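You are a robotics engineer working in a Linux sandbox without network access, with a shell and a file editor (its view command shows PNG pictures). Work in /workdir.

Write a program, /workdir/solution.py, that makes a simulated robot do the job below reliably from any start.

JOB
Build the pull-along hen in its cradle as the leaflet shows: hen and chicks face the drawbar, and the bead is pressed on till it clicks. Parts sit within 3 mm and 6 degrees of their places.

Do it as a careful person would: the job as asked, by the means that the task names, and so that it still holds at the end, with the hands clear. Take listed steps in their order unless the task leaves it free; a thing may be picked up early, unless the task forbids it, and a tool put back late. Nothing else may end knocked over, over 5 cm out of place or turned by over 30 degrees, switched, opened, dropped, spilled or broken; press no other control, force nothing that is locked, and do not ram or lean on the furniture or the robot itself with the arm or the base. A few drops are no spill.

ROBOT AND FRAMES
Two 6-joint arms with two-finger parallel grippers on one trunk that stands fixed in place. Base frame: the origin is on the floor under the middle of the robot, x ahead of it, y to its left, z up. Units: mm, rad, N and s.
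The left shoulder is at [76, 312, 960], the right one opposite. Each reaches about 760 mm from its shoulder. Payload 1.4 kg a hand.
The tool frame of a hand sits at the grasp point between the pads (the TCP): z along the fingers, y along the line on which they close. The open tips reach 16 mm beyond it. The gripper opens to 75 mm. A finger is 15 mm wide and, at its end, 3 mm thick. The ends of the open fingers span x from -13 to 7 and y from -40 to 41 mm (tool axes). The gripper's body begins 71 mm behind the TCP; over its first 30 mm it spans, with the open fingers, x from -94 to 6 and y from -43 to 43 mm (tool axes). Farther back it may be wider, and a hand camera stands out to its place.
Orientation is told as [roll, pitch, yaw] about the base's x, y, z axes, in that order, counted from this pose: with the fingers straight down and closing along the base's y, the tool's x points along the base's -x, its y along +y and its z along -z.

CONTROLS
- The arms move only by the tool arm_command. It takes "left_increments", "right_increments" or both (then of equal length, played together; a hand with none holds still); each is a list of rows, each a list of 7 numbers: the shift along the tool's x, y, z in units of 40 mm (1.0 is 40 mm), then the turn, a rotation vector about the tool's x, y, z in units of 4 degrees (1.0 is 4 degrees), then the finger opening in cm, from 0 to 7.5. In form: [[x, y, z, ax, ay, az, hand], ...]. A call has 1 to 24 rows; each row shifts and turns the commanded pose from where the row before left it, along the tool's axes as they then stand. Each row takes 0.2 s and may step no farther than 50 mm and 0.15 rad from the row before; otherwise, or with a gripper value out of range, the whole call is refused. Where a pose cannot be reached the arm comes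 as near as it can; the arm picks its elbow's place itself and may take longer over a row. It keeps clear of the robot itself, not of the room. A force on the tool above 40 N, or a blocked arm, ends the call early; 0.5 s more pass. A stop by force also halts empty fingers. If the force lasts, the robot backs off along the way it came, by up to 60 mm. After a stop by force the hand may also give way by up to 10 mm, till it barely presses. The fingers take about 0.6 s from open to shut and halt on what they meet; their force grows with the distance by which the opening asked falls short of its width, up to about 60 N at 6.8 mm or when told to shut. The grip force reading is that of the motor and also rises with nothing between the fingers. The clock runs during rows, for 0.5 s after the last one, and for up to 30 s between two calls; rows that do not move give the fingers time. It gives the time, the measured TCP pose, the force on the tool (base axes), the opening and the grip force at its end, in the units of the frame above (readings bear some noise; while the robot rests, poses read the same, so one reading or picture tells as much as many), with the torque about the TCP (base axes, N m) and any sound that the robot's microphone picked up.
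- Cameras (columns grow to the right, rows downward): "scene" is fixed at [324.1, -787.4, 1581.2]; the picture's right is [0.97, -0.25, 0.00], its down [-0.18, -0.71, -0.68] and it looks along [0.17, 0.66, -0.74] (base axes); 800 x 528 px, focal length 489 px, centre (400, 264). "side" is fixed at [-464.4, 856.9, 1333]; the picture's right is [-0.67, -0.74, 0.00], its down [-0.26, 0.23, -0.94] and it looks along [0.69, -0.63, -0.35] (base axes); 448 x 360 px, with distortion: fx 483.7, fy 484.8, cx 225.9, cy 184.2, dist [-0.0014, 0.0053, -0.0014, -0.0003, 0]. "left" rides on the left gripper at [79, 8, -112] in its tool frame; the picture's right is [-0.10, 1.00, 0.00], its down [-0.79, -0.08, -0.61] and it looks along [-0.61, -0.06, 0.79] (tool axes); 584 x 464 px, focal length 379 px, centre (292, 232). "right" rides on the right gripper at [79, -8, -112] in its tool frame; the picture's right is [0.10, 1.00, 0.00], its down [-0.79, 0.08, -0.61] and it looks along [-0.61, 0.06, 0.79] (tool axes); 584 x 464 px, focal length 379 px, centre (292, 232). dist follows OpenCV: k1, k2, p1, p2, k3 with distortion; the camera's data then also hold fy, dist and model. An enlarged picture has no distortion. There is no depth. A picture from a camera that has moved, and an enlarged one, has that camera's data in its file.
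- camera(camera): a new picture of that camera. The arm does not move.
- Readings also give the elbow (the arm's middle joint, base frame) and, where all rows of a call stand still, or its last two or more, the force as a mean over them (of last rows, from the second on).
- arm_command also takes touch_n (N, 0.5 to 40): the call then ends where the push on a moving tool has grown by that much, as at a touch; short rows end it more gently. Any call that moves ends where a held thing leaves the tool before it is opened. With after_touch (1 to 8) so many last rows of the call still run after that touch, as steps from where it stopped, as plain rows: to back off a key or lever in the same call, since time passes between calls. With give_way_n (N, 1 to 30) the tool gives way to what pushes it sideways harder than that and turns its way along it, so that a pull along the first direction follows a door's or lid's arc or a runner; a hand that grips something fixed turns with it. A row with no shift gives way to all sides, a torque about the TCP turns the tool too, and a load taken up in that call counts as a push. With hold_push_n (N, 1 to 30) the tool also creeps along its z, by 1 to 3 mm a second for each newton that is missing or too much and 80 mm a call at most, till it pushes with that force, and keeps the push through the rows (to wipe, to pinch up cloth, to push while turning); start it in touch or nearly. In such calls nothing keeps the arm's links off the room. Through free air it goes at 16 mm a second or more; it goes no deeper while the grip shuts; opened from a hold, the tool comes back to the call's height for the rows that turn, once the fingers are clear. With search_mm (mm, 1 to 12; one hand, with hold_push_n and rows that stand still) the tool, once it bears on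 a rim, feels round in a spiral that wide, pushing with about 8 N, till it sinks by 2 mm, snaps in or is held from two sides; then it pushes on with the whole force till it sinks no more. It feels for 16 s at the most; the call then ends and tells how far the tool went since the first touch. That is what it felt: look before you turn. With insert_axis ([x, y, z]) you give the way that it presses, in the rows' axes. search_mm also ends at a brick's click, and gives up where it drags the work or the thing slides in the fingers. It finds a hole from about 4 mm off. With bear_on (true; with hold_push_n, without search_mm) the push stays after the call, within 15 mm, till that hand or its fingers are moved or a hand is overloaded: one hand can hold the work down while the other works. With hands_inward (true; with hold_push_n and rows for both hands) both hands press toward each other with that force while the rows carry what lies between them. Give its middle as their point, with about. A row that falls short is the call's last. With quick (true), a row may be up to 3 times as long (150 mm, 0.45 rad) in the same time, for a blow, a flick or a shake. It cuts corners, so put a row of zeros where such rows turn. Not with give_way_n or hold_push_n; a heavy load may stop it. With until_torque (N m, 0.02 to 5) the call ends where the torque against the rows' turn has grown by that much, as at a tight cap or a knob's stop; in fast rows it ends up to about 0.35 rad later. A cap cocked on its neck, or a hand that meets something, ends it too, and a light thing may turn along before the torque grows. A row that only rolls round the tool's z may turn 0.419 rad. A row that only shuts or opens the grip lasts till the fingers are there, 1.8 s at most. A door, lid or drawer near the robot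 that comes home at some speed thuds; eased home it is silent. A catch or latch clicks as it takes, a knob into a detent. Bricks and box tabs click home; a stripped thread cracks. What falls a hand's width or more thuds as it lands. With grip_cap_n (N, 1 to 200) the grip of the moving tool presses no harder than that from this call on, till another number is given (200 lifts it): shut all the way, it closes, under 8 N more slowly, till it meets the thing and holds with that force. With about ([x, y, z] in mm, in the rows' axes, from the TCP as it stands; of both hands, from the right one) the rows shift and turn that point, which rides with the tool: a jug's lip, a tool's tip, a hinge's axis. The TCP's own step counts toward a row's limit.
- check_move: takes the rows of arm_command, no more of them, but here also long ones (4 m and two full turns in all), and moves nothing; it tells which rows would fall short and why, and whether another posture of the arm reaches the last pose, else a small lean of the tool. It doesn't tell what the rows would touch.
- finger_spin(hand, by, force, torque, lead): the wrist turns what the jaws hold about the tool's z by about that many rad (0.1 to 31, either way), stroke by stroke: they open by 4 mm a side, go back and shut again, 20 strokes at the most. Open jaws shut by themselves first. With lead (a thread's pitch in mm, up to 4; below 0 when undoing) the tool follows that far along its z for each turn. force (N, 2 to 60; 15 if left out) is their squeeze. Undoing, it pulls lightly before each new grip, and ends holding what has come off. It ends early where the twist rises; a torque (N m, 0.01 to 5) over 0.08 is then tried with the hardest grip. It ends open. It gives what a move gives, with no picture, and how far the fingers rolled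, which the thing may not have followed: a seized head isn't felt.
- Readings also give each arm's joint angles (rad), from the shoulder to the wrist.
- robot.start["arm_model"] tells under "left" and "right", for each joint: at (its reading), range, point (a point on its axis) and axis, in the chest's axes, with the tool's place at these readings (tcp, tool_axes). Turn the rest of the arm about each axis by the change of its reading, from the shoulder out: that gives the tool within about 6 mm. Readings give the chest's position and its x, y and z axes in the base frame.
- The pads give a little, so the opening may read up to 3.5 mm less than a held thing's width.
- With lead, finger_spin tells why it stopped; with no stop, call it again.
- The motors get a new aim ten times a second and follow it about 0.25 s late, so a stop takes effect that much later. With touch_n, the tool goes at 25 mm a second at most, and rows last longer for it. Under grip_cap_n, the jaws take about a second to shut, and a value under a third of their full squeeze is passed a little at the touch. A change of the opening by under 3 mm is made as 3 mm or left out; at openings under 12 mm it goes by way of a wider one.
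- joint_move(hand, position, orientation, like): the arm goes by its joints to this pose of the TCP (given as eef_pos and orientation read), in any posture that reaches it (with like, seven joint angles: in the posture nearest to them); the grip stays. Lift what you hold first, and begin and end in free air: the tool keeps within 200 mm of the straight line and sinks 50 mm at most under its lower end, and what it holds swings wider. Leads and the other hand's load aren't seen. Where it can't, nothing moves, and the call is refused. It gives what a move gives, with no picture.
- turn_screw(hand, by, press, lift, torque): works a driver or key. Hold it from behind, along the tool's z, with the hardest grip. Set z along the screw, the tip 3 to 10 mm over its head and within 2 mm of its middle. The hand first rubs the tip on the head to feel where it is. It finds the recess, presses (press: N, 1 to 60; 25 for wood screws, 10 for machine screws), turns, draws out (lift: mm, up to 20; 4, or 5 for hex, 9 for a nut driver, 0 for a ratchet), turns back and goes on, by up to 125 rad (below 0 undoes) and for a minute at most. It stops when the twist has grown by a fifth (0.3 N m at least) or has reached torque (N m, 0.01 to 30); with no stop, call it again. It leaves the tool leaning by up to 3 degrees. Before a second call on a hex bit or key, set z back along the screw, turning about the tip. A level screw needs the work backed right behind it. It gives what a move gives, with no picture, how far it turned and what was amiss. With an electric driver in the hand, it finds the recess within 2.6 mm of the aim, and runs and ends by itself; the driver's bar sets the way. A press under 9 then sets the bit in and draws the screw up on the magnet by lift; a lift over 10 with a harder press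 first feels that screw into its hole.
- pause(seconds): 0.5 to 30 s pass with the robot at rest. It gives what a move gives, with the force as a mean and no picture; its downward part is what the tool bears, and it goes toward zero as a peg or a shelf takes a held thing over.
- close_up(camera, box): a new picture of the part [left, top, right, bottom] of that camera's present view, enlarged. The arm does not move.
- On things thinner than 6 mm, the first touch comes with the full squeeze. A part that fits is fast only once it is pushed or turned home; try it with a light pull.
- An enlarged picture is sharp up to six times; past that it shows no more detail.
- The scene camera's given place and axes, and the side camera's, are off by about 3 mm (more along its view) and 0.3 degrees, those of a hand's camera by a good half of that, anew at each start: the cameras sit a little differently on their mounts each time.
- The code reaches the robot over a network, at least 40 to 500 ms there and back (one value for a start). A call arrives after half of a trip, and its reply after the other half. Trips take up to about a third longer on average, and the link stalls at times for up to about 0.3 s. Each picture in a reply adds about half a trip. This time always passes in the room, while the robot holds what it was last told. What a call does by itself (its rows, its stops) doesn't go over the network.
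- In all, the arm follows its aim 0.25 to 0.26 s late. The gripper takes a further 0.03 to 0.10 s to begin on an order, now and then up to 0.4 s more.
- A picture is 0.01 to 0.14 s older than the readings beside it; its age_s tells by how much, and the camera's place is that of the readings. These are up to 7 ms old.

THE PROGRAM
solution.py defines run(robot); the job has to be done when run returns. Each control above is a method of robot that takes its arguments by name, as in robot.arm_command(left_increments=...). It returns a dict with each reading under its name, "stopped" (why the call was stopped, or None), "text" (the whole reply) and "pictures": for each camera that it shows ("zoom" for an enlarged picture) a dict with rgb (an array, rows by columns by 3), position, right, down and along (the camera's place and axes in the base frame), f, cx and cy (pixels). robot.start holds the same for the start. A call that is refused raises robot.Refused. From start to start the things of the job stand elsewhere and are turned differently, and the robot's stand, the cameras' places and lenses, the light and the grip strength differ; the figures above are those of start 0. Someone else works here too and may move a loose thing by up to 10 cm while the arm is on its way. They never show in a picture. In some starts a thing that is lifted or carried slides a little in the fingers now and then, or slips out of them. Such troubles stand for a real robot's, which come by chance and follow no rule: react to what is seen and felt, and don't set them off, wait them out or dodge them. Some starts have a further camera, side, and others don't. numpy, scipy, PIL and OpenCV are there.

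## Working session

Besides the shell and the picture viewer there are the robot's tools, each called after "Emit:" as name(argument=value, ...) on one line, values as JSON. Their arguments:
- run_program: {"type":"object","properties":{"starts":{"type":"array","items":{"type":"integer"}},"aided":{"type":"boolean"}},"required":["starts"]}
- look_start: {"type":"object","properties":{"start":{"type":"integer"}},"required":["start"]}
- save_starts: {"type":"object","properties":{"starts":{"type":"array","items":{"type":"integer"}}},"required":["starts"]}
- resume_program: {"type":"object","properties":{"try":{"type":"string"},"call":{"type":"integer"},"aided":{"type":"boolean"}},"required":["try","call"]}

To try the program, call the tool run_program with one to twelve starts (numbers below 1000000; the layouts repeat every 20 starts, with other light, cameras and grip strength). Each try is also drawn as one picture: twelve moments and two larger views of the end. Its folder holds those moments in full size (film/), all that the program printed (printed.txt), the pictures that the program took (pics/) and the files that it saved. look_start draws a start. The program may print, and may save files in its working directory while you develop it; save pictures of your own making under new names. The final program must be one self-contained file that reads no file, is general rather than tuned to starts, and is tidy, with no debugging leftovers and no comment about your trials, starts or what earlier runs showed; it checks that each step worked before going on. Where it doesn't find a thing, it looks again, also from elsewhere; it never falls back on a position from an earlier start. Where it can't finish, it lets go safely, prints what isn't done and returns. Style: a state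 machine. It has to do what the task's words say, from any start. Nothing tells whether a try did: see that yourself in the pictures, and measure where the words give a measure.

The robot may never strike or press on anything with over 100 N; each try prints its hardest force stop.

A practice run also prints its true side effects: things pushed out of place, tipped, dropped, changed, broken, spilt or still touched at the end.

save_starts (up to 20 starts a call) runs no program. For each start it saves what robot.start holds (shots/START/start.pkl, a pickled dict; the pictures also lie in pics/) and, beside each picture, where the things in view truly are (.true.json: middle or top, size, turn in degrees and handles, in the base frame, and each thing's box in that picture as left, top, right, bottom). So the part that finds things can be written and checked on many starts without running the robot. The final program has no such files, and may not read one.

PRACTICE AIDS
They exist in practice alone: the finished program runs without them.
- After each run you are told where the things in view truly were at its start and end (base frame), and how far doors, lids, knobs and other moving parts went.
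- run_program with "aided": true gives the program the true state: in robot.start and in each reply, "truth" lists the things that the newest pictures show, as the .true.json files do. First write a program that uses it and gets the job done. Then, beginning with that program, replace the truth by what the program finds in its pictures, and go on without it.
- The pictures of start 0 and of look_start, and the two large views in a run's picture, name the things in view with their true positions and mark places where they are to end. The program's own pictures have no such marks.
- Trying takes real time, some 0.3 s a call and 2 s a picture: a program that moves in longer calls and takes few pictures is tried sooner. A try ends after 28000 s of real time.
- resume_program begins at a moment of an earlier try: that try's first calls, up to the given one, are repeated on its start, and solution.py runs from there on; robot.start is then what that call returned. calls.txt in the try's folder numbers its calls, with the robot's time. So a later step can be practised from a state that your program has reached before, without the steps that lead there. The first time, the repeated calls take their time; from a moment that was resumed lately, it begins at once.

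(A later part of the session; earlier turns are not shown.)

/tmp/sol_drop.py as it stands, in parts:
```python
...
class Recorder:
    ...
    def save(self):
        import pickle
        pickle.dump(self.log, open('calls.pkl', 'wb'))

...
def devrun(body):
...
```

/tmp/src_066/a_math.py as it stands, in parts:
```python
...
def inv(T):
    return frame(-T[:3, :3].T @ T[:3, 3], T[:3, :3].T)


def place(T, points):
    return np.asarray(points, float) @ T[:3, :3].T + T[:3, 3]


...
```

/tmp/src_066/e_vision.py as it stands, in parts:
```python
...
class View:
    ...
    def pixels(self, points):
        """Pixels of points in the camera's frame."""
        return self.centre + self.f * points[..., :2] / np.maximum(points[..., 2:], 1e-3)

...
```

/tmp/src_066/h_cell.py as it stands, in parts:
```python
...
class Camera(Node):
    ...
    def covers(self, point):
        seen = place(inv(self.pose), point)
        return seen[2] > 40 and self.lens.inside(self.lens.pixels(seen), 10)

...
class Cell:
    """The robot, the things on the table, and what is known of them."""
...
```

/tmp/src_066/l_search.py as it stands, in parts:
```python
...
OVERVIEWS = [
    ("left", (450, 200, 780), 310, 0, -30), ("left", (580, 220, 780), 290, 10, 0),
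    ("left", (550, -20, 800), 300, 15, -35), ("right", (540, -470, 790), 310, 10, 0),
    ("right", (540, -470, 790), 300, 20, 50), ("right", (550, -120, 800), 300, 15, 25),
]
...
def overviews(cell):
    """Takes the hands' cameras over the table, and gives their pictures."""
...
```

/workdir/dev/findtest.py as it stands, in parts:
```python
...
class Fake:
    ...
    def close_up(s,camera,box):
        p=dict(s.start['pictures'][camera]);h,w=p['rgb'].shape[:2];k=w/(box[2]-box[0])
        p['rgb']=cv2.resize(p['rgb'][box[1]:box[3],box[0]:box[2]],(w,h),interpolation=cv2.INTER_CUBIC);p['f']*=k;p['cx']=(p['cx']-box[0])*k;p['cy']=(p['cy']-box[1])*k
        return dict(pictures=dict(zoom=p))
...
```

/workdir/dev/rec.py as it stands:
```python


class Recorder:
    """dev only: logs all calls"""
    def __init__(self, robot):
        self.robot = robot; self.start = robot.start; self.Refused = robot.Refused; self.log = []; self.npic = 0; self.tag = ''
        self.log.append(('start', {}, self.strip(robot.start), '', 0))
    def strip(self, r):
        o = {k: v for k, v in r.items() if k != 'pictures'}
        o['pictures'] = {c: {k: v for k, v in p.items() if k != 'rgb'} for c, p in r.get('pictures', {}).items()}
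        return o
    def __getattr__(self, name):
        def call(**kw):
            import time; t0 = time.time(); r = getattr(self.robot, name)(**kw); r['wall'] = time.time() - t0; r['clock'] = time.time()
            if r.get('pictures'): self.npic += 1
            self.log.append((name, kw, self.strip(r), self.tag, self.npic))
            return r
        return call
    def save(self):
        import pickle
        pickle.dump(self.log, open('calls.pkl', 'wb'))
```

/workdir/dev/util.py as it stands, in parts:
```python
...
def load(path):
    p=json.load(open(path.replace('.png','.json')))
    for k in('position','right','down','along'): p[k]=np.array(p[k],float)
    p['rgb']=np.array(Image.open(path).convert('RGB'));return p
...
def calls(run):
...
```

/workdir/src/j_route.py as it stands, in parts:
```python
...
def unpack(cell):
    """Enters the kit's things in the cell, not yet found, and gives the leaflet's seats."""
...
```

```bash
cd /workdir; dev/v 068_start159 0 9999 | grep -v "GOOD" | tail -30; grep "judge drawbar" runs/068_start159/log.txt; cat dev/mk.py; ls dev
```

```text
= choose 1252 p0
= check 1252 p0
 judge drawbar left right AMISS [-0.2 -0.3 0.2 0 0.1 -5.0]
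 judge drawbar side AMISS [-0.2 -0.3 0.1 0 0.1 -5.0]
CHECK: the drawbar does not sit well
= recover 1255 p3
= choose 1255 p3
= straighten 1255 p3
= check 1266 p4
= choose 1268 p6
= inspect 1268 p6
 judge rear right wheel right None [-0.4 0 -0.7 -0.3 -0.2 0.2]
 judge rear right wheel left None [-0.4 0 -0.7 -0.3 -0.2 0.2]
 judge rear right linchpin right None [0 0 0 0.3 -1.1 0]
 judge rear right linchpin left None [0 0 0 0.3 -1.1 0]
 judge front right linchpin left None [0.2 0 0.3 -0.4 -0.2 0]
 judge front right linchpin right None [0.2 0 0.3 -0.4 -0.2 0]
 judge right wing left None [0 -0.1 0 0.4 0.1 0]
 judge right wing right None [0 -0.1 0 0.4 0.1 0]
 judge right wing None [0 -0.1 0 0.4 0.1 0]
= finish 1300 p35
The hen is built.

   judge drawbar left right AMISS [-0.25 -0.34  0.2   0.08  0.15 -5.01]
   judge drawbar side AMISS [-0.22 -0.32  0.19  0.08  0.16 -5.01]
   judge drawbar left right GOOD [0.06 0.02 0.07 0.06 0.16 1.  ]
   judge drawbar left GOOD [-0.1  -0.3   0.19 -0.03  0.13  0.69]
"python3 dev/mk.py exp.py : builds a dev solution.py; --final builds the clean one"
import sys,pickle,os,glob
os.chdir('/workdir')
R=lambda f:open(f).read()
def clean(): return ''.join(map(R,sorted(glob.glob('/workdir/src/[a-z]_*.py'))))
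def text(extra=()):
    return clean()+''.join(R('/workdir/'+f) for f in['dev/rec.py','dev/devhooks.py',*extra])+'\nTRAYS='+repr(pickle.load(open('/workdir/dev/trays.pkl','rb')))+'\n'
if __name__=='__main__':
    t=clean() if sys.argv[1:]==['--final'] else text(sys.argv[1:]);compile(t,'solution.py','exec');open('solution.py','w').write(t)
_res.py
_x.py
b
base.py
bench.py
brief.py
calls.py
cases.py
ck.py
costs.py
dets.py
devhooks.py
devparts.py
diag.py
dr.py
drop.py
e_vision_old.py
entries.py
ep058.pkl
errfit.py
errfit2.py
exp1.py
exp10.py
exp11.py
exp12.py
exp2.py
exp3.py
exp4.py
exp5.py
exp6.py
exp7.py
exp8.py
exp9.py
exp_dark.py
fake.py
findtest.py
fj.py
fk
fric.py
fric2.py
fric3.py
fric4.py
ft.py
full.py
fulldrop.py
gaps.py
hand007.pkl
hand009_2.pkl
hand009_7.pkl
handfit.py
hunt.py
jl.py
k.py
kin0.py
l
lean.py
lib.py
lie.py
light.py
mk.py
mktrays.py
models.py
moves.py
opt.py
paints.py
params.pkl
params0.py
params_v1.pkl
params_v2.pkl
params_v3.pkl
pin_search.py
plantest.py
play.py
plot.py
rec.py
refit.py
replay_cal.py
res
s.py
scenefit.pkl
shapefit.py
shapeopt.py
show.py
simple.py
slides.py
sq.py
st.py
stiff.py
sub.py
t1.py
t10.py
t11.py
t12.py
t13.py
t14.py
t15.py
t16.py
t17.py
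t18.py
t2.py
t3.py
t30.py
t31.py
t32.py
t33.py
t34.py
t35.py
t36.py
t37.py
t38.py
t4.py
t40.py
t41.py
t5.py
t50.py
t51.py
t52.py
t53.py
t54.py
t55.py
t56.py
t57.py
t58.py
t6.py
t60.py
t61.py
t62.py
t63.py
t64.py
t65.py
t66.py
t7.py
t8.py
t9.py
tamps.py
trays.pkl
util.py
v
weak.py
wg.py
why.py
worst.py
xlib.py
```

```bash
cd /workdir; cp -r src /tmp/src_068; cat dev/exp_dark.py; cat dev/rec.py dev/devhooks.py dev/full.py dev/lib.py; ls -d runs/*start25 runs/*start33 runs/*start21 runs/*start101 runs/*start112; df -h /workdir | tail -1
```

```text
def body(robot):
    P={}
    for name in robot.start['pictures']: P['start_'+name]=robot.start['pictures'][name]['rgb']
    for k in range(4):
        t=robot.camera(camera='scene');P[f'scene{k}']=t['pictures']['scene']['rgb'];print(t.get('t'),t['text'][:300])
    for k in range(3):
        t=robot.close_up(camera='scene',box=[350,150,550,282]);P[f'zoom{k}']=t['pictures']['zoom']['rgb'];print(t.get('t'))
    cell=Cell(robot);unpack(cell)
    for k,shot in enumerate(overviews(cell)):
        for j in range(3): P[f'over{k}_{j}']=robot.camera(camera=shot[0].name)['pictures'][shot[0].name]['rgb']
        if k==3:
            for j in range(2): P[f'overz{k}_{j}']=robot.close_up(camera=shot[0].name,box=[200,150,395,305])['pictures']['zoom']['rgb']
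            break
    robot.pause(seconds=20)
    P['late']=robot.camera(camera='scene')['pictures']['scene']['rgb']
    np.savez_compressed('dark.npz',**P)
run=devrun(body)


class Recorder:
    """dev only: logs all calls"""
    def __init__(self, robot):
        self.robot = robot; self.start = robot.start; self.Refused = robot.Refused; self.log = []; self.npic = 0; self.tag = ''
        self.log.append(('start', {}, self.strip(robot.start), '', 0))
    def strip(self, r):
        o = {k: v for k, v in r.items() if k != 'pictures'}
        o['pictures'] = {c: {k: v for k, v in p.items() if k != 'rgb'} for c, p in r.get('pictures', {}).items()}
        return o
    def __getattr__(self, name):
        def call(**kw):
            import time; t0 = time.time(); r = getattr(self.robot, name)(**kw); r['wall'] = time.time() - t0; r['clock'] = time.time()
            if r.get('pictures'): self.npic += 1
            self.log.append((name, kw, self.strip(r), self.tag, self.npic))
            return r
        return call
    def save(self):
        import pickle
        pickle.dump(self.log, open('calls.pkl', 'wb'))

import sys,pickle,time,os
np.set_printoptions(precision=2,suppress=True,linewidth=220)
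def overlay(view,bodies,s=1,which=None,gamma=.75):
    D=Drawing(view,bodies);im=cv2.resize((255*(np.clip(view.rgb,0,255)/255)**gamma).astype(np.uint8),None,fx=s,fy=s,interpolation=cv2.INTER_CUBIC)
    for i in(which if which is not None else range(len(bodies))):
        e=D.edges(i,4,3000)
        for p,o in zip(e['pixel'],e['outline']): cv2.circle(im,tuple(np.round(((p+.5)*s-.5)*16).astype(int)),9,(255,0,255) if o else (0,255,255),-1,cv2.LINE_AA,4)
    return im
def six(v): return np.r_[v[:3],np.degrees(v[3:])]
DEV=dict(n=0,shots=[],save=True,tag='')
def nameof(n): return getattr(n,'kind',None) or getattr(n,'side',None) or getattr(n,'name','?')
_snap=Cell.snap
def _flush(cell):
    for (cam,view),n,tag,st in DEV.pop('last',[]):
        view.pose=cam.pose if st==[a.read.tobytes() for a in cell.arms.values()] else view.pose
        owners,bodies=cell.bodies(cam)
        DEV['shots'].append(dict(n=n,cam=cam.name,pose=view.pose,balance=cam.balance,tag=tag,bodies=[(nameof(o),next((k for k,v in SHAPES.items() if v is s),None),T) for o,(s,T) in zip(owners,bodies)],
            arms={h:dict(pose=a.pose,read=a.read,gap=a.gap) for h,a in cell.arms.items()}))
def snap(self,name,*zoom):
    shot=_snap(self,name,*zoom);DEV['n']+=1;DEV['cell']=self;shot[1].n=DEV['n']
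    DEV.setdefault('last',[]).append((shot,DEV['n'],DEV['tag'],[a.read.tobytes() for a in self.arms.values()]));return shot
Cell.snap=snap
_send=Arm._send
def send(self,rows,**kw):
    if 'cell' in DEV: _flush(DEV['cell'])
    _send(self,rows,**kw)
    tx=self.robot.log[-1][2]['text']
    for l in tx.split('\n'):
        if any(w in l.lower() for w in('sound','click','thud','heard','short','reach')): print('    SAID',l[:200])
Arm._send=send
_fit=Cell.fit
def fit(self,shot,node,*a,**k):
    t=time.process_time();f=_fit(self,shot,node,*a,**k)
    if f.expected>=15: print(f"    #{getattr(shot[1],'n',0)} {shot[0].name} {nameof(node)} exp {f.expected} cnt {f.count} sup {f.support:.2f} sure {f.sureness:.2f} det {f.detail:.2f} d",six(offset(f.start,f.pose)),'sd',six(np.sqrt(np.diag(np.linalg.inv(f.information+f.prior))))[:3],'wide' if a else '')
    return f
Cell.fit=fit
def devrun(body):
    def run(robot):
        out=sys.stdout;sys.stdout=open('log.txt','w',buffering=1);robot=Recorder(robot)
        try: body(robot)
        except BaseException:
            import traceback;traceback.print_exc(file=sys.stdout);print(traceback.format_exc()[-600:],file=out)
        finally:
            if 'cell' in DEV: _flush(DEV['cell'])
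            robot.save();pickle.dump(DEV['shots'],open('shots.pkl','wb'));sys.stdout=out
    return run
def truth_frames(robot):
    d={}
    tr=robot.start['truth'];tr=tr['things'] if isinstance(tr,dict) else tr
    for x in tr: d.setdefault(x['name'],[]).append(x)
    return d
def populate(cell,G):
    flat=on_table
    cell.chassis=cell.add('chassis',cell.add('cradle',None,frame([550.2,-100.1,796.7]),flat(.5,.2)),np.eye(4),spread([.7,.7,.05],[.02,.02,.15]))
    cell.trays={n:cell.add(n,None,np.array(g),flat(.7,.4)) for n,g in zip(TRAY_LAYOUT,G)};cell.parts={}
    for n,tray in cell.trays.items():
        for kind,at,depth in TRAY_LAYOUT[n]:
            s=Seat('tray',kind,tray,at,Z,depth);s.part=cell.add(kind,tray,s.local,spread(.5,1.5));s.part.seat=s;cell.parts.setdefault(kind,[]).append(s.part)
    cell.parts['bar']=[cell.add('bar',None,np.array(G[2]),flat(1,1))]
    cell.parts['bead']=[cell.add('bead',None,frame([*G[3],740]),flat(6,.01))]
def ori(pitch=0,yaw=0,lean=0):
    return turn(Z,yaw)@turn(Y,-pitch)@turn(X,lean)@HAND_DOWN
def jgo(a,goal,**kw):
    q1,room=a.solve(goal)
    if room<0: print('   OUT OF REACH',room)
    n=int(np.ceil(max(np.abs(q1-a.q).max()/.1,1)))
    a.drive([a.chain.tool(a.q+(q1-a.q)*k/n) for k in range(1,n+1)],pace=40)
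class _CP(pickle.Pickler):
    def persistent_id(self,o):
        if isinstance(o,Recorder): return 'robot'
        if isinstance(o,Shape): return 'shape:'+next(k for k,v in SHAPES.items() if v is o)
        if isinstance(o,type) and globals().get(o.__name__) is o: return 'class:'+o.__name__
        if isinstance(o,View): return 'view:'+repr((o.f,o.centre.tolist(),o.width,o.height))
def checkpoint(job,name):
    robot=job.cell.robot;n=DEV.get('base',0)+len(robot.log)-1
    os.makedirs('ck',exist_ok=True);_CP(open(f'ck/{n}.pkl','wb')).dump(job);print('CHECKPOINT',n,name)
def restore(robot,run,n):
    class U(pickle.Unpickler):
        def persistent_load(self,p):
            if p=='robot': return robot
            k,v=p.split(':',1)
            if k=='view':
                f,c,w,h=eval(v);return View(dict(rgb=np.zeros((h,w,3)),f=f,cx=c[0]+.5,cy=c[1]+.5),np.eye(4))
            return SHAPES[v] if k=='shape' else globals()[v]
    job=U(open(f'/workdir/runs/{run}/ck/{n}.pkl','rb')).load();DEV['base']=n
    for a in job.cell.arms.values():
        if 'left_eef_pos' in robot.start: a.note(robot.start)
    hen=next(t for t in job.cell.things if t.kind=='hen')
    for old,new in zip(job.seats,leaflet(job.cell.chassis,hen)):
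        if not old.part: old.local,old.depth,old.shorts=new.local,new.depth,new.shorts;old.__dict__.pop('perch',None) if not ('perch' in old.__dict__ and old.perch.part) else 0
    return job
DEV['stop']=99
run=devrun(lambda robot:Job(robot).run())
"offline: loads the dev program's code (without experiment) and gives access to a run's shots"
import sys,os;sys.path.insert(0,'/workdir/dev')
from util import *
import mk
exec(mk.text())
def shots(run):
    "list of dicts: n, cam, view (View with estimated pose), bodies [(owner, shape name, pose)], arms"
    S=pickle.load(open(f'/workdir/runs/{run}/shots.pkl','rb'));F=[c['file'] for c in calls(run) if c['file']];out={}
    for s in S:
        s['file']=F[s['n']-1];out[s['n']]=s
    return out
def view_of(s): return View(load(s['file']),s['pose'],(1,1,1) if s['balance'] is None else s['balance'])
def bodies_of(s): return [(SHAPES[n],T) for o,n,T in s['bodies'] if n]
runs/036_start25
runs/041_start25
runs/041_start33
runs/060_start101
runs/062_start112
/dev/vda        252G   21G   61G  26% /ls: cannot access 'runs/*start21': No such file or directory
```

```bash
cd /workdir; cat src/i_find.py; grep -n "PAINTS" -A6 src/c_shape.py | head -20; grep -n "def overviews" -A22 src/*.py | cut -d- -f3-;  grep -n "def take_bearings" -A22 src/*.py | cut -d- -f3-
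```

```text
# ---------------------------------------------------------------- finding things

RASTER, UNSEEN = 3.0, 0.25
WHOLE_TABLE = np.array([[320.0, -640.0], [780.0, 460.0]])


def stencil(cell, thing, rest):
    """Points on a thing at rest, with what it carries, and on the ground around it.

    Gives the points, their paints, and weights that reward the paint on the thing only.
    """
    points, paints = [], []
    for member in cell.riding_on(thing):
        specks, faces = member.shape.specks
        pose, paint = rest @ inv(thing.pose) @ member.pose, member.shape.paints[faces]
        shown = (member.shape.normals[faces] @ pose[2, :3] > -0.3) & (paint == np.bincount(paint).argmax())
        if member.seat:
            shown &= specks[:, 2] > member.shape.points[:, 2].min() + member.seat.depth
        if member.kind != "cradle":
            points.append(place(pose, specks[shown]))
            paints.append(paint[shown])
    points, paints = np.concatenate(points), np.concatenate(paints)
    kinds, random = np.unique(paints), np.random.default_rng(0)
    chosen = np.concatenate([random.choice(np.nonzero(paints == kind)[0], max(14, 70 // len(kinds))) for kind in kinds])
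    ways = circle(0, 0, 1, 24)
    rim = points[(points[:, :2] @ ways.T).argmax(0), :2] + 7 * ways
    return (np.vstack([points[chosen], np.c_[rim, np.full(len(rim), points[:, 2].min())]]),
            np.r_[paints[chosen], np.full(len(rim), np.bincount(paints).argmax())],
            np.r_[np.full(len(chosen), 1 / len(chosen)), np.full(len(rim), -0.5 / len(rim))])


class Chart:
    """A picture's colours, laid out on level planes; what known things hide counts for little."""

    def __init__(self, cell, shot, margin):
        camera, self.view = shot
        self.view.pose = camera.pose
        owners, bodies = cell.bodies(camera)
        drawing = Drawing(self.view, bodies)
        flat = [i for i, owner in enumerate(owners) if isinstance(owner, Thing) and owner.kind in FIXTURES]
        self.hidden = ~np.isin(drawing.owners, [-1, *flat])[drawing.face]
        self.taken = drawing.paints[drawing.face]
        self.hues = hues(cv2.blur(self.view.rgb, (2, 2)))
        self.margin = int(margin / RASTER) + 1
        self.corner, self.size = WHOLE_TABLE[0], np.ceil((WHOLE_TABLE[1] - WHOLE_TABLE[0]) / RASTER).astype(int)
        self.maps, self.layers = {}, {}

    def layer(self, paint, level):
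        if paint not in self.maps:
            like = np.minimum(2.2 * likeness(self.hues, paint), 1) * (self.taken != paint)
            self.maps[paint] = np.where(self.hidden, UNSEEN, like).astype(np.float32)
        if (paint, level) not in self.layers:
            view, origin = self.view, [*(self.corner - self.margin * RASTER), level * RASTER]
            lens = np.array([[view.f, 0, view.centre[0]], [0, view.f, view.centre[1]], [0, 0, 1]])
            plane = inv(view.pose)[:3] @ np.column_stack([[0, RASTER, 0, 0], [RASTER, 0, 0, 0], [*origin, 1]])
            self.layers[paint, level] = cv2.warpPerspective(
                self.maps[paint], lens @ plane, tuple(self.size[::-1] + 2 * self.margin),
                flags=cv2.INTER_LINEAR | cv2.WARP_INVERSE_MAP, borderValue=UNSEEN)
        return self.layers[paint, level]

    def scores(self, points, paints, weights):
        """How well a stencil matches at each place of the region."""
        total = np.zeros(self.size, np.float32)
        for (i, j, level), paint, weight in zip(np.round(points / RASTER).astype(int), paints, weights):
            i, j = i + self.margin, j + self.margin
            cv2.scaleAdd(self.layer(paint, level)[i:i + self.size[0], j:j + self.size[1]], weight, total, total)
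        return total


def guesses(cell, shot, thing, count=4):
    """The likeliest few poses of a thing that stands on the table, turned and shifted."""
    rest = frame((CHASSIS_TOP if thing.kind == "cradle" else TABLE) * Z)
    points, paints, weights = stencil(cell, thing, rest)
    reach = np.linalg.norm(points[:, :2], axis=1).max()
    chart, peaks = Chart(cell, shot, reach), []
    for yaw in np.linspace(0, 360, int(np.clip(reach / 2, 18, 72)), endpoint=False):
        scores = chart.scores(points @ turn(Z, yaw).T, paints, weights)
        for _ in range(2):
            i, j = np.unravel_index(scores.argmax(), scores.shape)
            peaks.append((scores[i, j], frame([*(chart.corner + RASTER * np.array([i, j])), 0], turn(Z, yaw)) @ rest))
            scores[max(i - 12, 0):i + 13, max(j - 12, 0):j + 13] = 0
    chosen = []
    for score, pose in sorted(peaks, key=lambda peak: -peak[0]):
        if score < max(0.4, 0.75 * max(peak[0] for peak in peaks)) or len(chosen) == count:
            break
        gaps = [apart(other @ nearest_likeness(thing.kind, inv(other) @ pose), pose) for other in chosen]
        if all(mm > 20 or degrees > 35 for mm, degrees in gaps):
            chosen.append(pose)
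    return chosen


def find(cell, shot, thing):
    """Looks all over one picture for a thing that stands on the table, and checks each guess in an enlarged one."""

    def fit_at(pose, close_up):
        thing.found = True
        thing.put(None, pose, np.zeros(6))
        fit = cell.fit(close_up, thing, spread(4, [2, 2, 5]), blind=True)
        thing.found = False
        return fit

    def merit(fit):
        return (fit.count >= 2 * FEWEST_EDGES and min(fit.support, fit.sureness) > 0.68) * (fit.support + 2 * fit.detail)

    middle = thing.shape.middle
    for guess in guesses(cell, shot, thing):
        close_up = cell.snap(shot[0].name, place(guess, middle), thing.shape.radius + 30)
        fit = fit_at(guess, close_up)
        if fit.support > 0.3:
            at = np.r_[place(fit.pose, middle)[:2], place(guess, middle)[2]]
            fit = max((fit_at(frame(at, turn(Z, yaw_of(fit.pose) + more)) @ frame(-middle), close_up)
                       for more in (0, 180)), key=merit)
        if merit(fit):
            thing.found = True
            thing.put(None, fit.start, on_table(40, 20))
            cell.belief.learn(relative_rows(thing, shot[0], fit.start), fit.information, fit.pull, PICTURE_FLOOR)
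            break
    return thing.found
5:PAINTS = {
6-    "green": (84, 120, 60), "red": (150, 38, 28), "walnut": (74, 44, 32),
7-    "beech": (172, 122, 74), "birch": (160, 132, 88), "board": (150, 112, 64),
8-    "teal": (32, 94, 73), "orange": (172, 78, 22), "blue": (42, 58, 116),
9-    "yellow": (170, 138, 24), "bead": (52, 88, 118), "cradle": (140, 92, 54),
10-    "dark": (36, 34, 34),
11-}
12:PAINT_NAMES = list(PAINTS)
13-
14-
15-def inset(outline, by):
16-    """An outline with every side moved to its left."""
17-    along = unit(np.roll(outline, -1, 0) - outline)
18-    left = np.c_[-along[:, 1], along[:, 0]]
src/l_search.py:23:def overviews(cell):
    """Takes the hands' cameras over the table, and gives their pictures."""
    for side, point, distance, pitch, yaw in OVERVIEWS:
        arm, mount = cell.arms[side], cell.cameras[side].local
        axes = turn(Z, yaw) @ turn(Y, -pitch) @ HAND_DOWN
        if len(cell.riding_on(arm)) == 1:
            travel(cell, arm, frame(point - axes @ place(mount, distance * Z), axes))
            yield cell.snap(side)


def take_bearings(cell, shot):
    """Learns where a hand's camera is from its fingers and from the things on the table, and follows a moved tray."""
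    known = [thing for thing in cell.things if thing.known and (thing.parent is None or thing is cell.chassis)]
    known.sort(key=lambda thing: (thing.kind not in FIXTURES, apart(thing.pose, shot[0].pose)[0]))
    cell.measure([shot], shot[0].parent)
    for thing in known:
        if cell.measure([shot], thing) is False and thing.kind in TRAY_LAYOUT:
            before, thing.found = thing.pose, False
            if not find(cell, shot, thing):
                thing.found = True
                thing.put(None, before, on_table(3, 1))
    return shot

src/l_search.py:33:def take_bearings(cell, shot):
    """Learns where a hand's camera is from its fingers and from the things on the table, and follows a moved tray."""
    known = [thing for thing in cell.things if thing.known and (thing.parent is None or thing is cell.chassis)]
    known.sort(key=lambda thing: (thing.kind not in FIXTURES, apart(thing.pose, shot[0].pose)[0]))
    cell.measure([shot], shot[0].parent)
    for thing in known:
        if cell.measure([shot], thing) is False and thing.kind in TRAY_LAYOUT:
            before, thing.found = thing.pose, False
            if not find(cell, shot, thing):
                thing.found = True
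                thing.put(None, before, on_table(3, 1))
    return shot


def idle_arms(cell, point):
    """The arms with empty hands, the nearer to a point first."""
    return sorted((arm for arm in cell.arms.values() if len(cell.riding_on(arm)) == 1),
                  key=lambda arm: np.linalg.norm(arm.chain.foot - point))


def views_around(cell, point):
    """Wide pictures of the table around a point."""
    across = [X, Y]
```

```bash
cd /workdir; rm -f /tmp/a.png; cat > /tmp/dk.py <<'E'
import numpy as np,cv2,sys
from PIL import Image
for r in('041_start25','041_start33'):
    P=np.load(f'runs/{r}/dark.npz');print(r,[(k,P[k].shape) for k in P.files if k[-1]=='0'])
    for a,b in(('scene0','scene1'),('zoom0','zoom1'),('over0_0','over0_1'),('over1_0','over1_1'),('over3_0','over3_1'),('overz3_0','overz3_1')):
        A,B=P[a].astype(float),P[b].astype(float);m=(cv2.blur(A+B,(7,7))/2);sel=(m>3)&(m<12)
        d=(A-B)/2**.5
        print(a,'mean',A.mean((0,1)).round(1),'noise',d[sel].std().round(2),'lag1',np.corrcoef(d[:,1:][sel[:,1:]],d[:,:-1][sel[:,1:]])[0,1].round(2),'rg',np.corrcoef(d[...,0][sel[...,1]],d[...,1][sel[...,1]])[0,1].round(2))
P=np.load(f'runs/041_start33/dark.npz')
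ims=[]
for ks,s in((['over0_0','over0_1','over0_2'],1),(['over1_0','over1_1','over1_2'],1),(['over2_0','over2_1','over2_2'],1),(['over3_0','over3_1','over3_2'],1),(['overz3_0','overz3_1'],2),(['zoom0','zoom1','zoom2'],1.5)):
    a=np.mean([P[k] for k in ks],0).astype(np.float32);a=cv2.GaussianBlur(a,(0,0),s)
    a=cv2.resize(a,(520,400),interpolation=cv2.INTER_AREA)
    ims.append((255*np.clip((a-.5)/9,0,1)**.6).astype(np.uint8))
Image.fromarray(np.vstack([np.hstack(ims[:3]),np.hstack(ims[3:])])).save('/tmp/a.png')
E
python3 /tmp/dk.py
```

```text
041_start25 [('scene0', (528, 800, 3)), ('zoom0', (528, 800, 3)), ('over0_0', (464, 584, 3)), ('over1_0', (464, 584, 3)), ('over2_0', (464, 584, 3)), ('over3_0', (464, 584, 3)), ('overz3_0', (464, 584, 3))]
scene0 mean [6.9 5.8 4. ] noise 1.26 lag1 0.45 rg 0.77
zoom0 mean [4.8 3.2 1.5] noise 1.21 lag1 0.42 rg 0.76
over0_0 mean [1.2 0.8 0.5] noise 1.1 lag1 0.51 rg 0.75
over1_0 mean [1.  0.7 0.4] noise 0.95 lag1 0.36 rg nan
over3_0 mean [6.5 5.2 3.3] noise 1.05 lag1 0.55 rg 0.74
overz3_0 mean [6.3 4.9 4. ] noise 0.91 lag1 0.42 rg 0.73
041_start33 [('scene0', (528, 800, 3)), ('zoom0', (528, 800, 3)), ('over0_0', (464, 584, 3)), ('over1_0', (464, 584, 3)), ('over2_0', (464, 584, 3)), ('over3_0', (464, 584, 3)), ('overz3_0', (464, 584, 3))]
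scene0 mean [5.2 4.5 3.3] noise 0.88 lag1 0.36 rg 0.78
zoom0 mean [6.3 4.8 3. ] noise 0.67 lag1 0.36 rg 0.66
over0_0 mean [4.4 2.8 1.5] noise 0.79 lag1 0.42 rg 0.7
over1_0 mean [4.7 2.9 1.4] noise 0.76 lag1 0.38 rg 0.69
over3_0 mean [5.4 4.8 3.7] noise 1.63 lag1 0.43 rg 0.78
overz3_0 mean [4.7 4.7 5.9] noise 1.62 lag1 0.43 rg 0.79
numpy/lib/_function_base_impl.py:571: RuntimeWarning: Mean of empty slice.
  avg = a.mean(axis, **keepdims_kw)
numpy/_core/_methods.py:136: RuntimeWarning: invalid value encountered in divide
  ret = um.true_divide(
numpy/lib/_function_base_impl.py:3057: RuntimeWarning: Degrees of freedom <= 0 for slice
  c = cov(x, y, rowvar, dtype=dtype)
numpy/lib/_function_base_impl.py:2914: RuntimeWarning: divide by zero encountered in divide
  c *= np.true_divide(1, fact)
numpy/lib/_function_base_impl.py:2914: RuntimeWarning: invalid value encountered in multiply
  c *= np.true_divide(1, fact)
```

View /tmp/a.png

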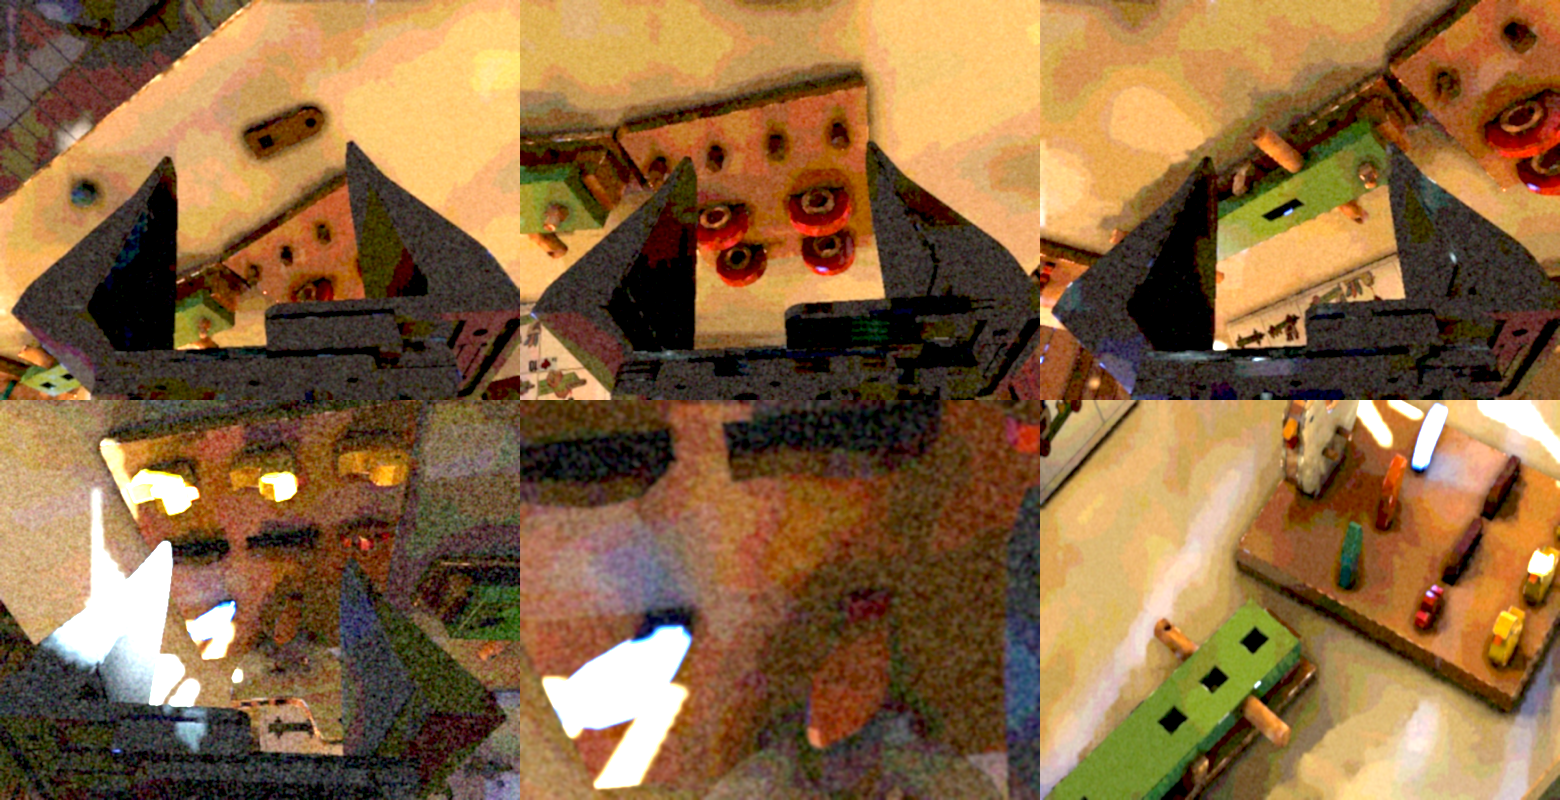

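```bash
cd /workdir; cat > /tmp/w.py <<'E'
import pickle,glob,numpy as np
t0=None
for d in sorted(glob.glob('runs/066_*'))+sorted(glob.glob('runs/041_*'))+sorted(glob.glob('runs/068_*')):
    L=pickle.load(open(d+'/calls.pkl','rb'))[1:]
    c=[x[2]['clock'] for x in L];t0=t0 or c[0]
    p=[x[2]['wall'] for x in L if x[0] in('camera','close_up')];m=[x[2]['wall'] for x in L if x[0]=='arm_command']
    print(d,f'{(c[0]-t0)/60:.0f}..{(c[-1]-t0)/60:.0f} min pics {len(p)} x {np.mean(p):.2f} moves {len(m)} x {np.mean(m):.2f}')
    if '041' in d: print([(x[0][:3],round(x[2]['wall'],1)) for x in L if x[0]!='arm_command'])
E
python3 /tmp/w.py
```

```text
runs/066_start148 0..34 min pics 393 x 0.82 moves 737 x 1.98
runs/066_start149 -0..29 min pics 374 x 0.60 moves 721 x 1.75
runs/066_start150 0..33 min pics 376 x 0.76 moves 684 x 2.05
runs/066_start151 -0..30 min pics 402 x 0.50 moves 755 x 1.78
runs/066_start152 -0..2 min pics 58 x 0.59 moves 28 x 1.62
runs/066_start153 0..33 min pics 393 x 0.60 moves 759 x 1.92
runs/066_start154 0..23 min pics 213 x 0.62 moves 563 x 1.93
runs/066_start155 -0..2 min pics 61 x 0.64 moves 27 x 1.56
runs/066_start156 -0..33 min pics 402 x 0.59 moves 774 x 1.88
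runs/066_start157 0..33 min pics 381 x 0.72 moves 732 x 1.98
runs/066_start158 0..2 min pics 35 x 0.57 moves 28 x 1.63
runs/066_start159 -0..37 min pics 442 x 0.61 moves 815 x 2.02
runs/041_start25 -1186..-1185 min pics 26 x 0.39 moves 4 x 1.19
[('cam', 0.5), ('cam', 0.5), ('cam', 0.5), ('cam', 0.5), ('clo', 0.4), ('clo', 0.4), ('clo', 0.4), ('cam', 0.6), ('cam', 0.3), ('cam', 0.4), ('cam', 0.3), ('cam', 0.4), ('cam', 0.3), ('cam', 0.3), ('cam', 0.4), ('cam', 0.3), ('cam', 0.3), ('cam', 0.3), ('cam', 0.3), ('cam', 0.4), ('cam', 0.3), ('cam', 0.3), ('cam', 0.3), ('clo', 0.3), ('clo', 0.3), ('pau', 8.5), ('cam', 0.5)]
runs/041_start33 -1186..-1185 min pics 26 x 0.36 moves 4 x 1.08
[('cam', 0.5), ('cam', 0.4), ('cam', 0.4), ('cam', 0.4), ('clo', 0.4), ('clo', 0.4), ('clo', 0.4), ('cam', 0.3), ('cam', 0.4), ('cam', 0.3), ('cam', 0.3), ('cam', 0.4), ('cam', 0.3), ('cam', 0.3), ('cam', 0.3), ('cam', 0.3), ('cam', 0.3), ('cam', 0.3), ('cam', 0.3), ('cam', 0.5), ('cam', 0.3), ('cam', 0.3), ('cam', 0.3), ('clo', 0.3), ('clo', 0.3), ('pau', 7.5), ('cam', 0.5)]
runs/068_start159 74..75 min pics 35 x 0.59 moves 15 x 1.29
```

```bash
cd /workdir; cat > dev/exp_dark.py <<'E'
def body(robot):
    P={}
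    def take(key,name,box=None):
        L=[(robot.camera(camera=name)['pictures'][name] if box is None else robot.close_up(camera=name,box=box)['pictures']['zoom']) for _ in range(10)]
        P[key]=dict(L[0],rgb=np.array([p['rgb'] for p in L]),name=name,pose=cell.cameras[name].pose,arms={h:dict(pose=a.pose,gap=a.gap,q=a.q) for h,a in cell.arms.items()})
    def zoom(key,name,target,window):
        camera=cell.cameras[name]
        if not camera.covers(np.array(target,float)): return
        lens, point = camera.lens, place(inv(camera.pose), np.array(target,float))
        size = np.array([lens.width, lens.height])
        half = size / 2 * np.clip(2 * window * lens.f / max(point[2], 1) / lens.height, 1 / 6, 1)
        middle = np.clip(lens.pixels(point), half, size - half)
        take(key,name,[int(round(v)) for v in (*(middle - half), *(middle + half))])
    cell=Cell(robot);unpack(cell)
    take('scene','scene')
    for k,t,w in(('ch',(550,-100,790),220),('t1',(520,230,760),180),('t2',(550,-450,780),200),('post',(550,40,800),65)): zoom('scene_'+k,'scene',t,w)
    if 'side' in cell.cameras: zoom('side_post','side',(550,40,800),65)
    for k,shot in enumerate(overviews(cell)):
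        n=shot[0].name;take(f'over{k}',n);zoom(f'over{k}z',n,OVERVIEWS[k][1],80)
    pickle.dump(P,open('dark.pkl','wb'))
run=devrun(body)
E
dev/b exp_dark; grep -n "^OVERVIEWS" -A8 src/l_search.py
```

```text
6:OVERVIEWS = [
7-    ("left", (450, 200, 780), 310, 0, -30), ("left", (580, 220, 780), 290, 10, 0),
8-    ("left", (550, -20, 800), 300, 15, -35), ("right", (540, -470, 790), 310, 10, 0),
9-    ("right", (540, -470, 790), 300, 20, 50), ("right", (550, -120, 800), 300, 15, 25),
10-]
11-QUARTERS = np.array([(430, -100, 760.0), (680, -100, 760), (490, 220, 760), (530, -450, 760)])
12-LIKELY, CERTAIN = 0.5, 0.8
13-
14-
```

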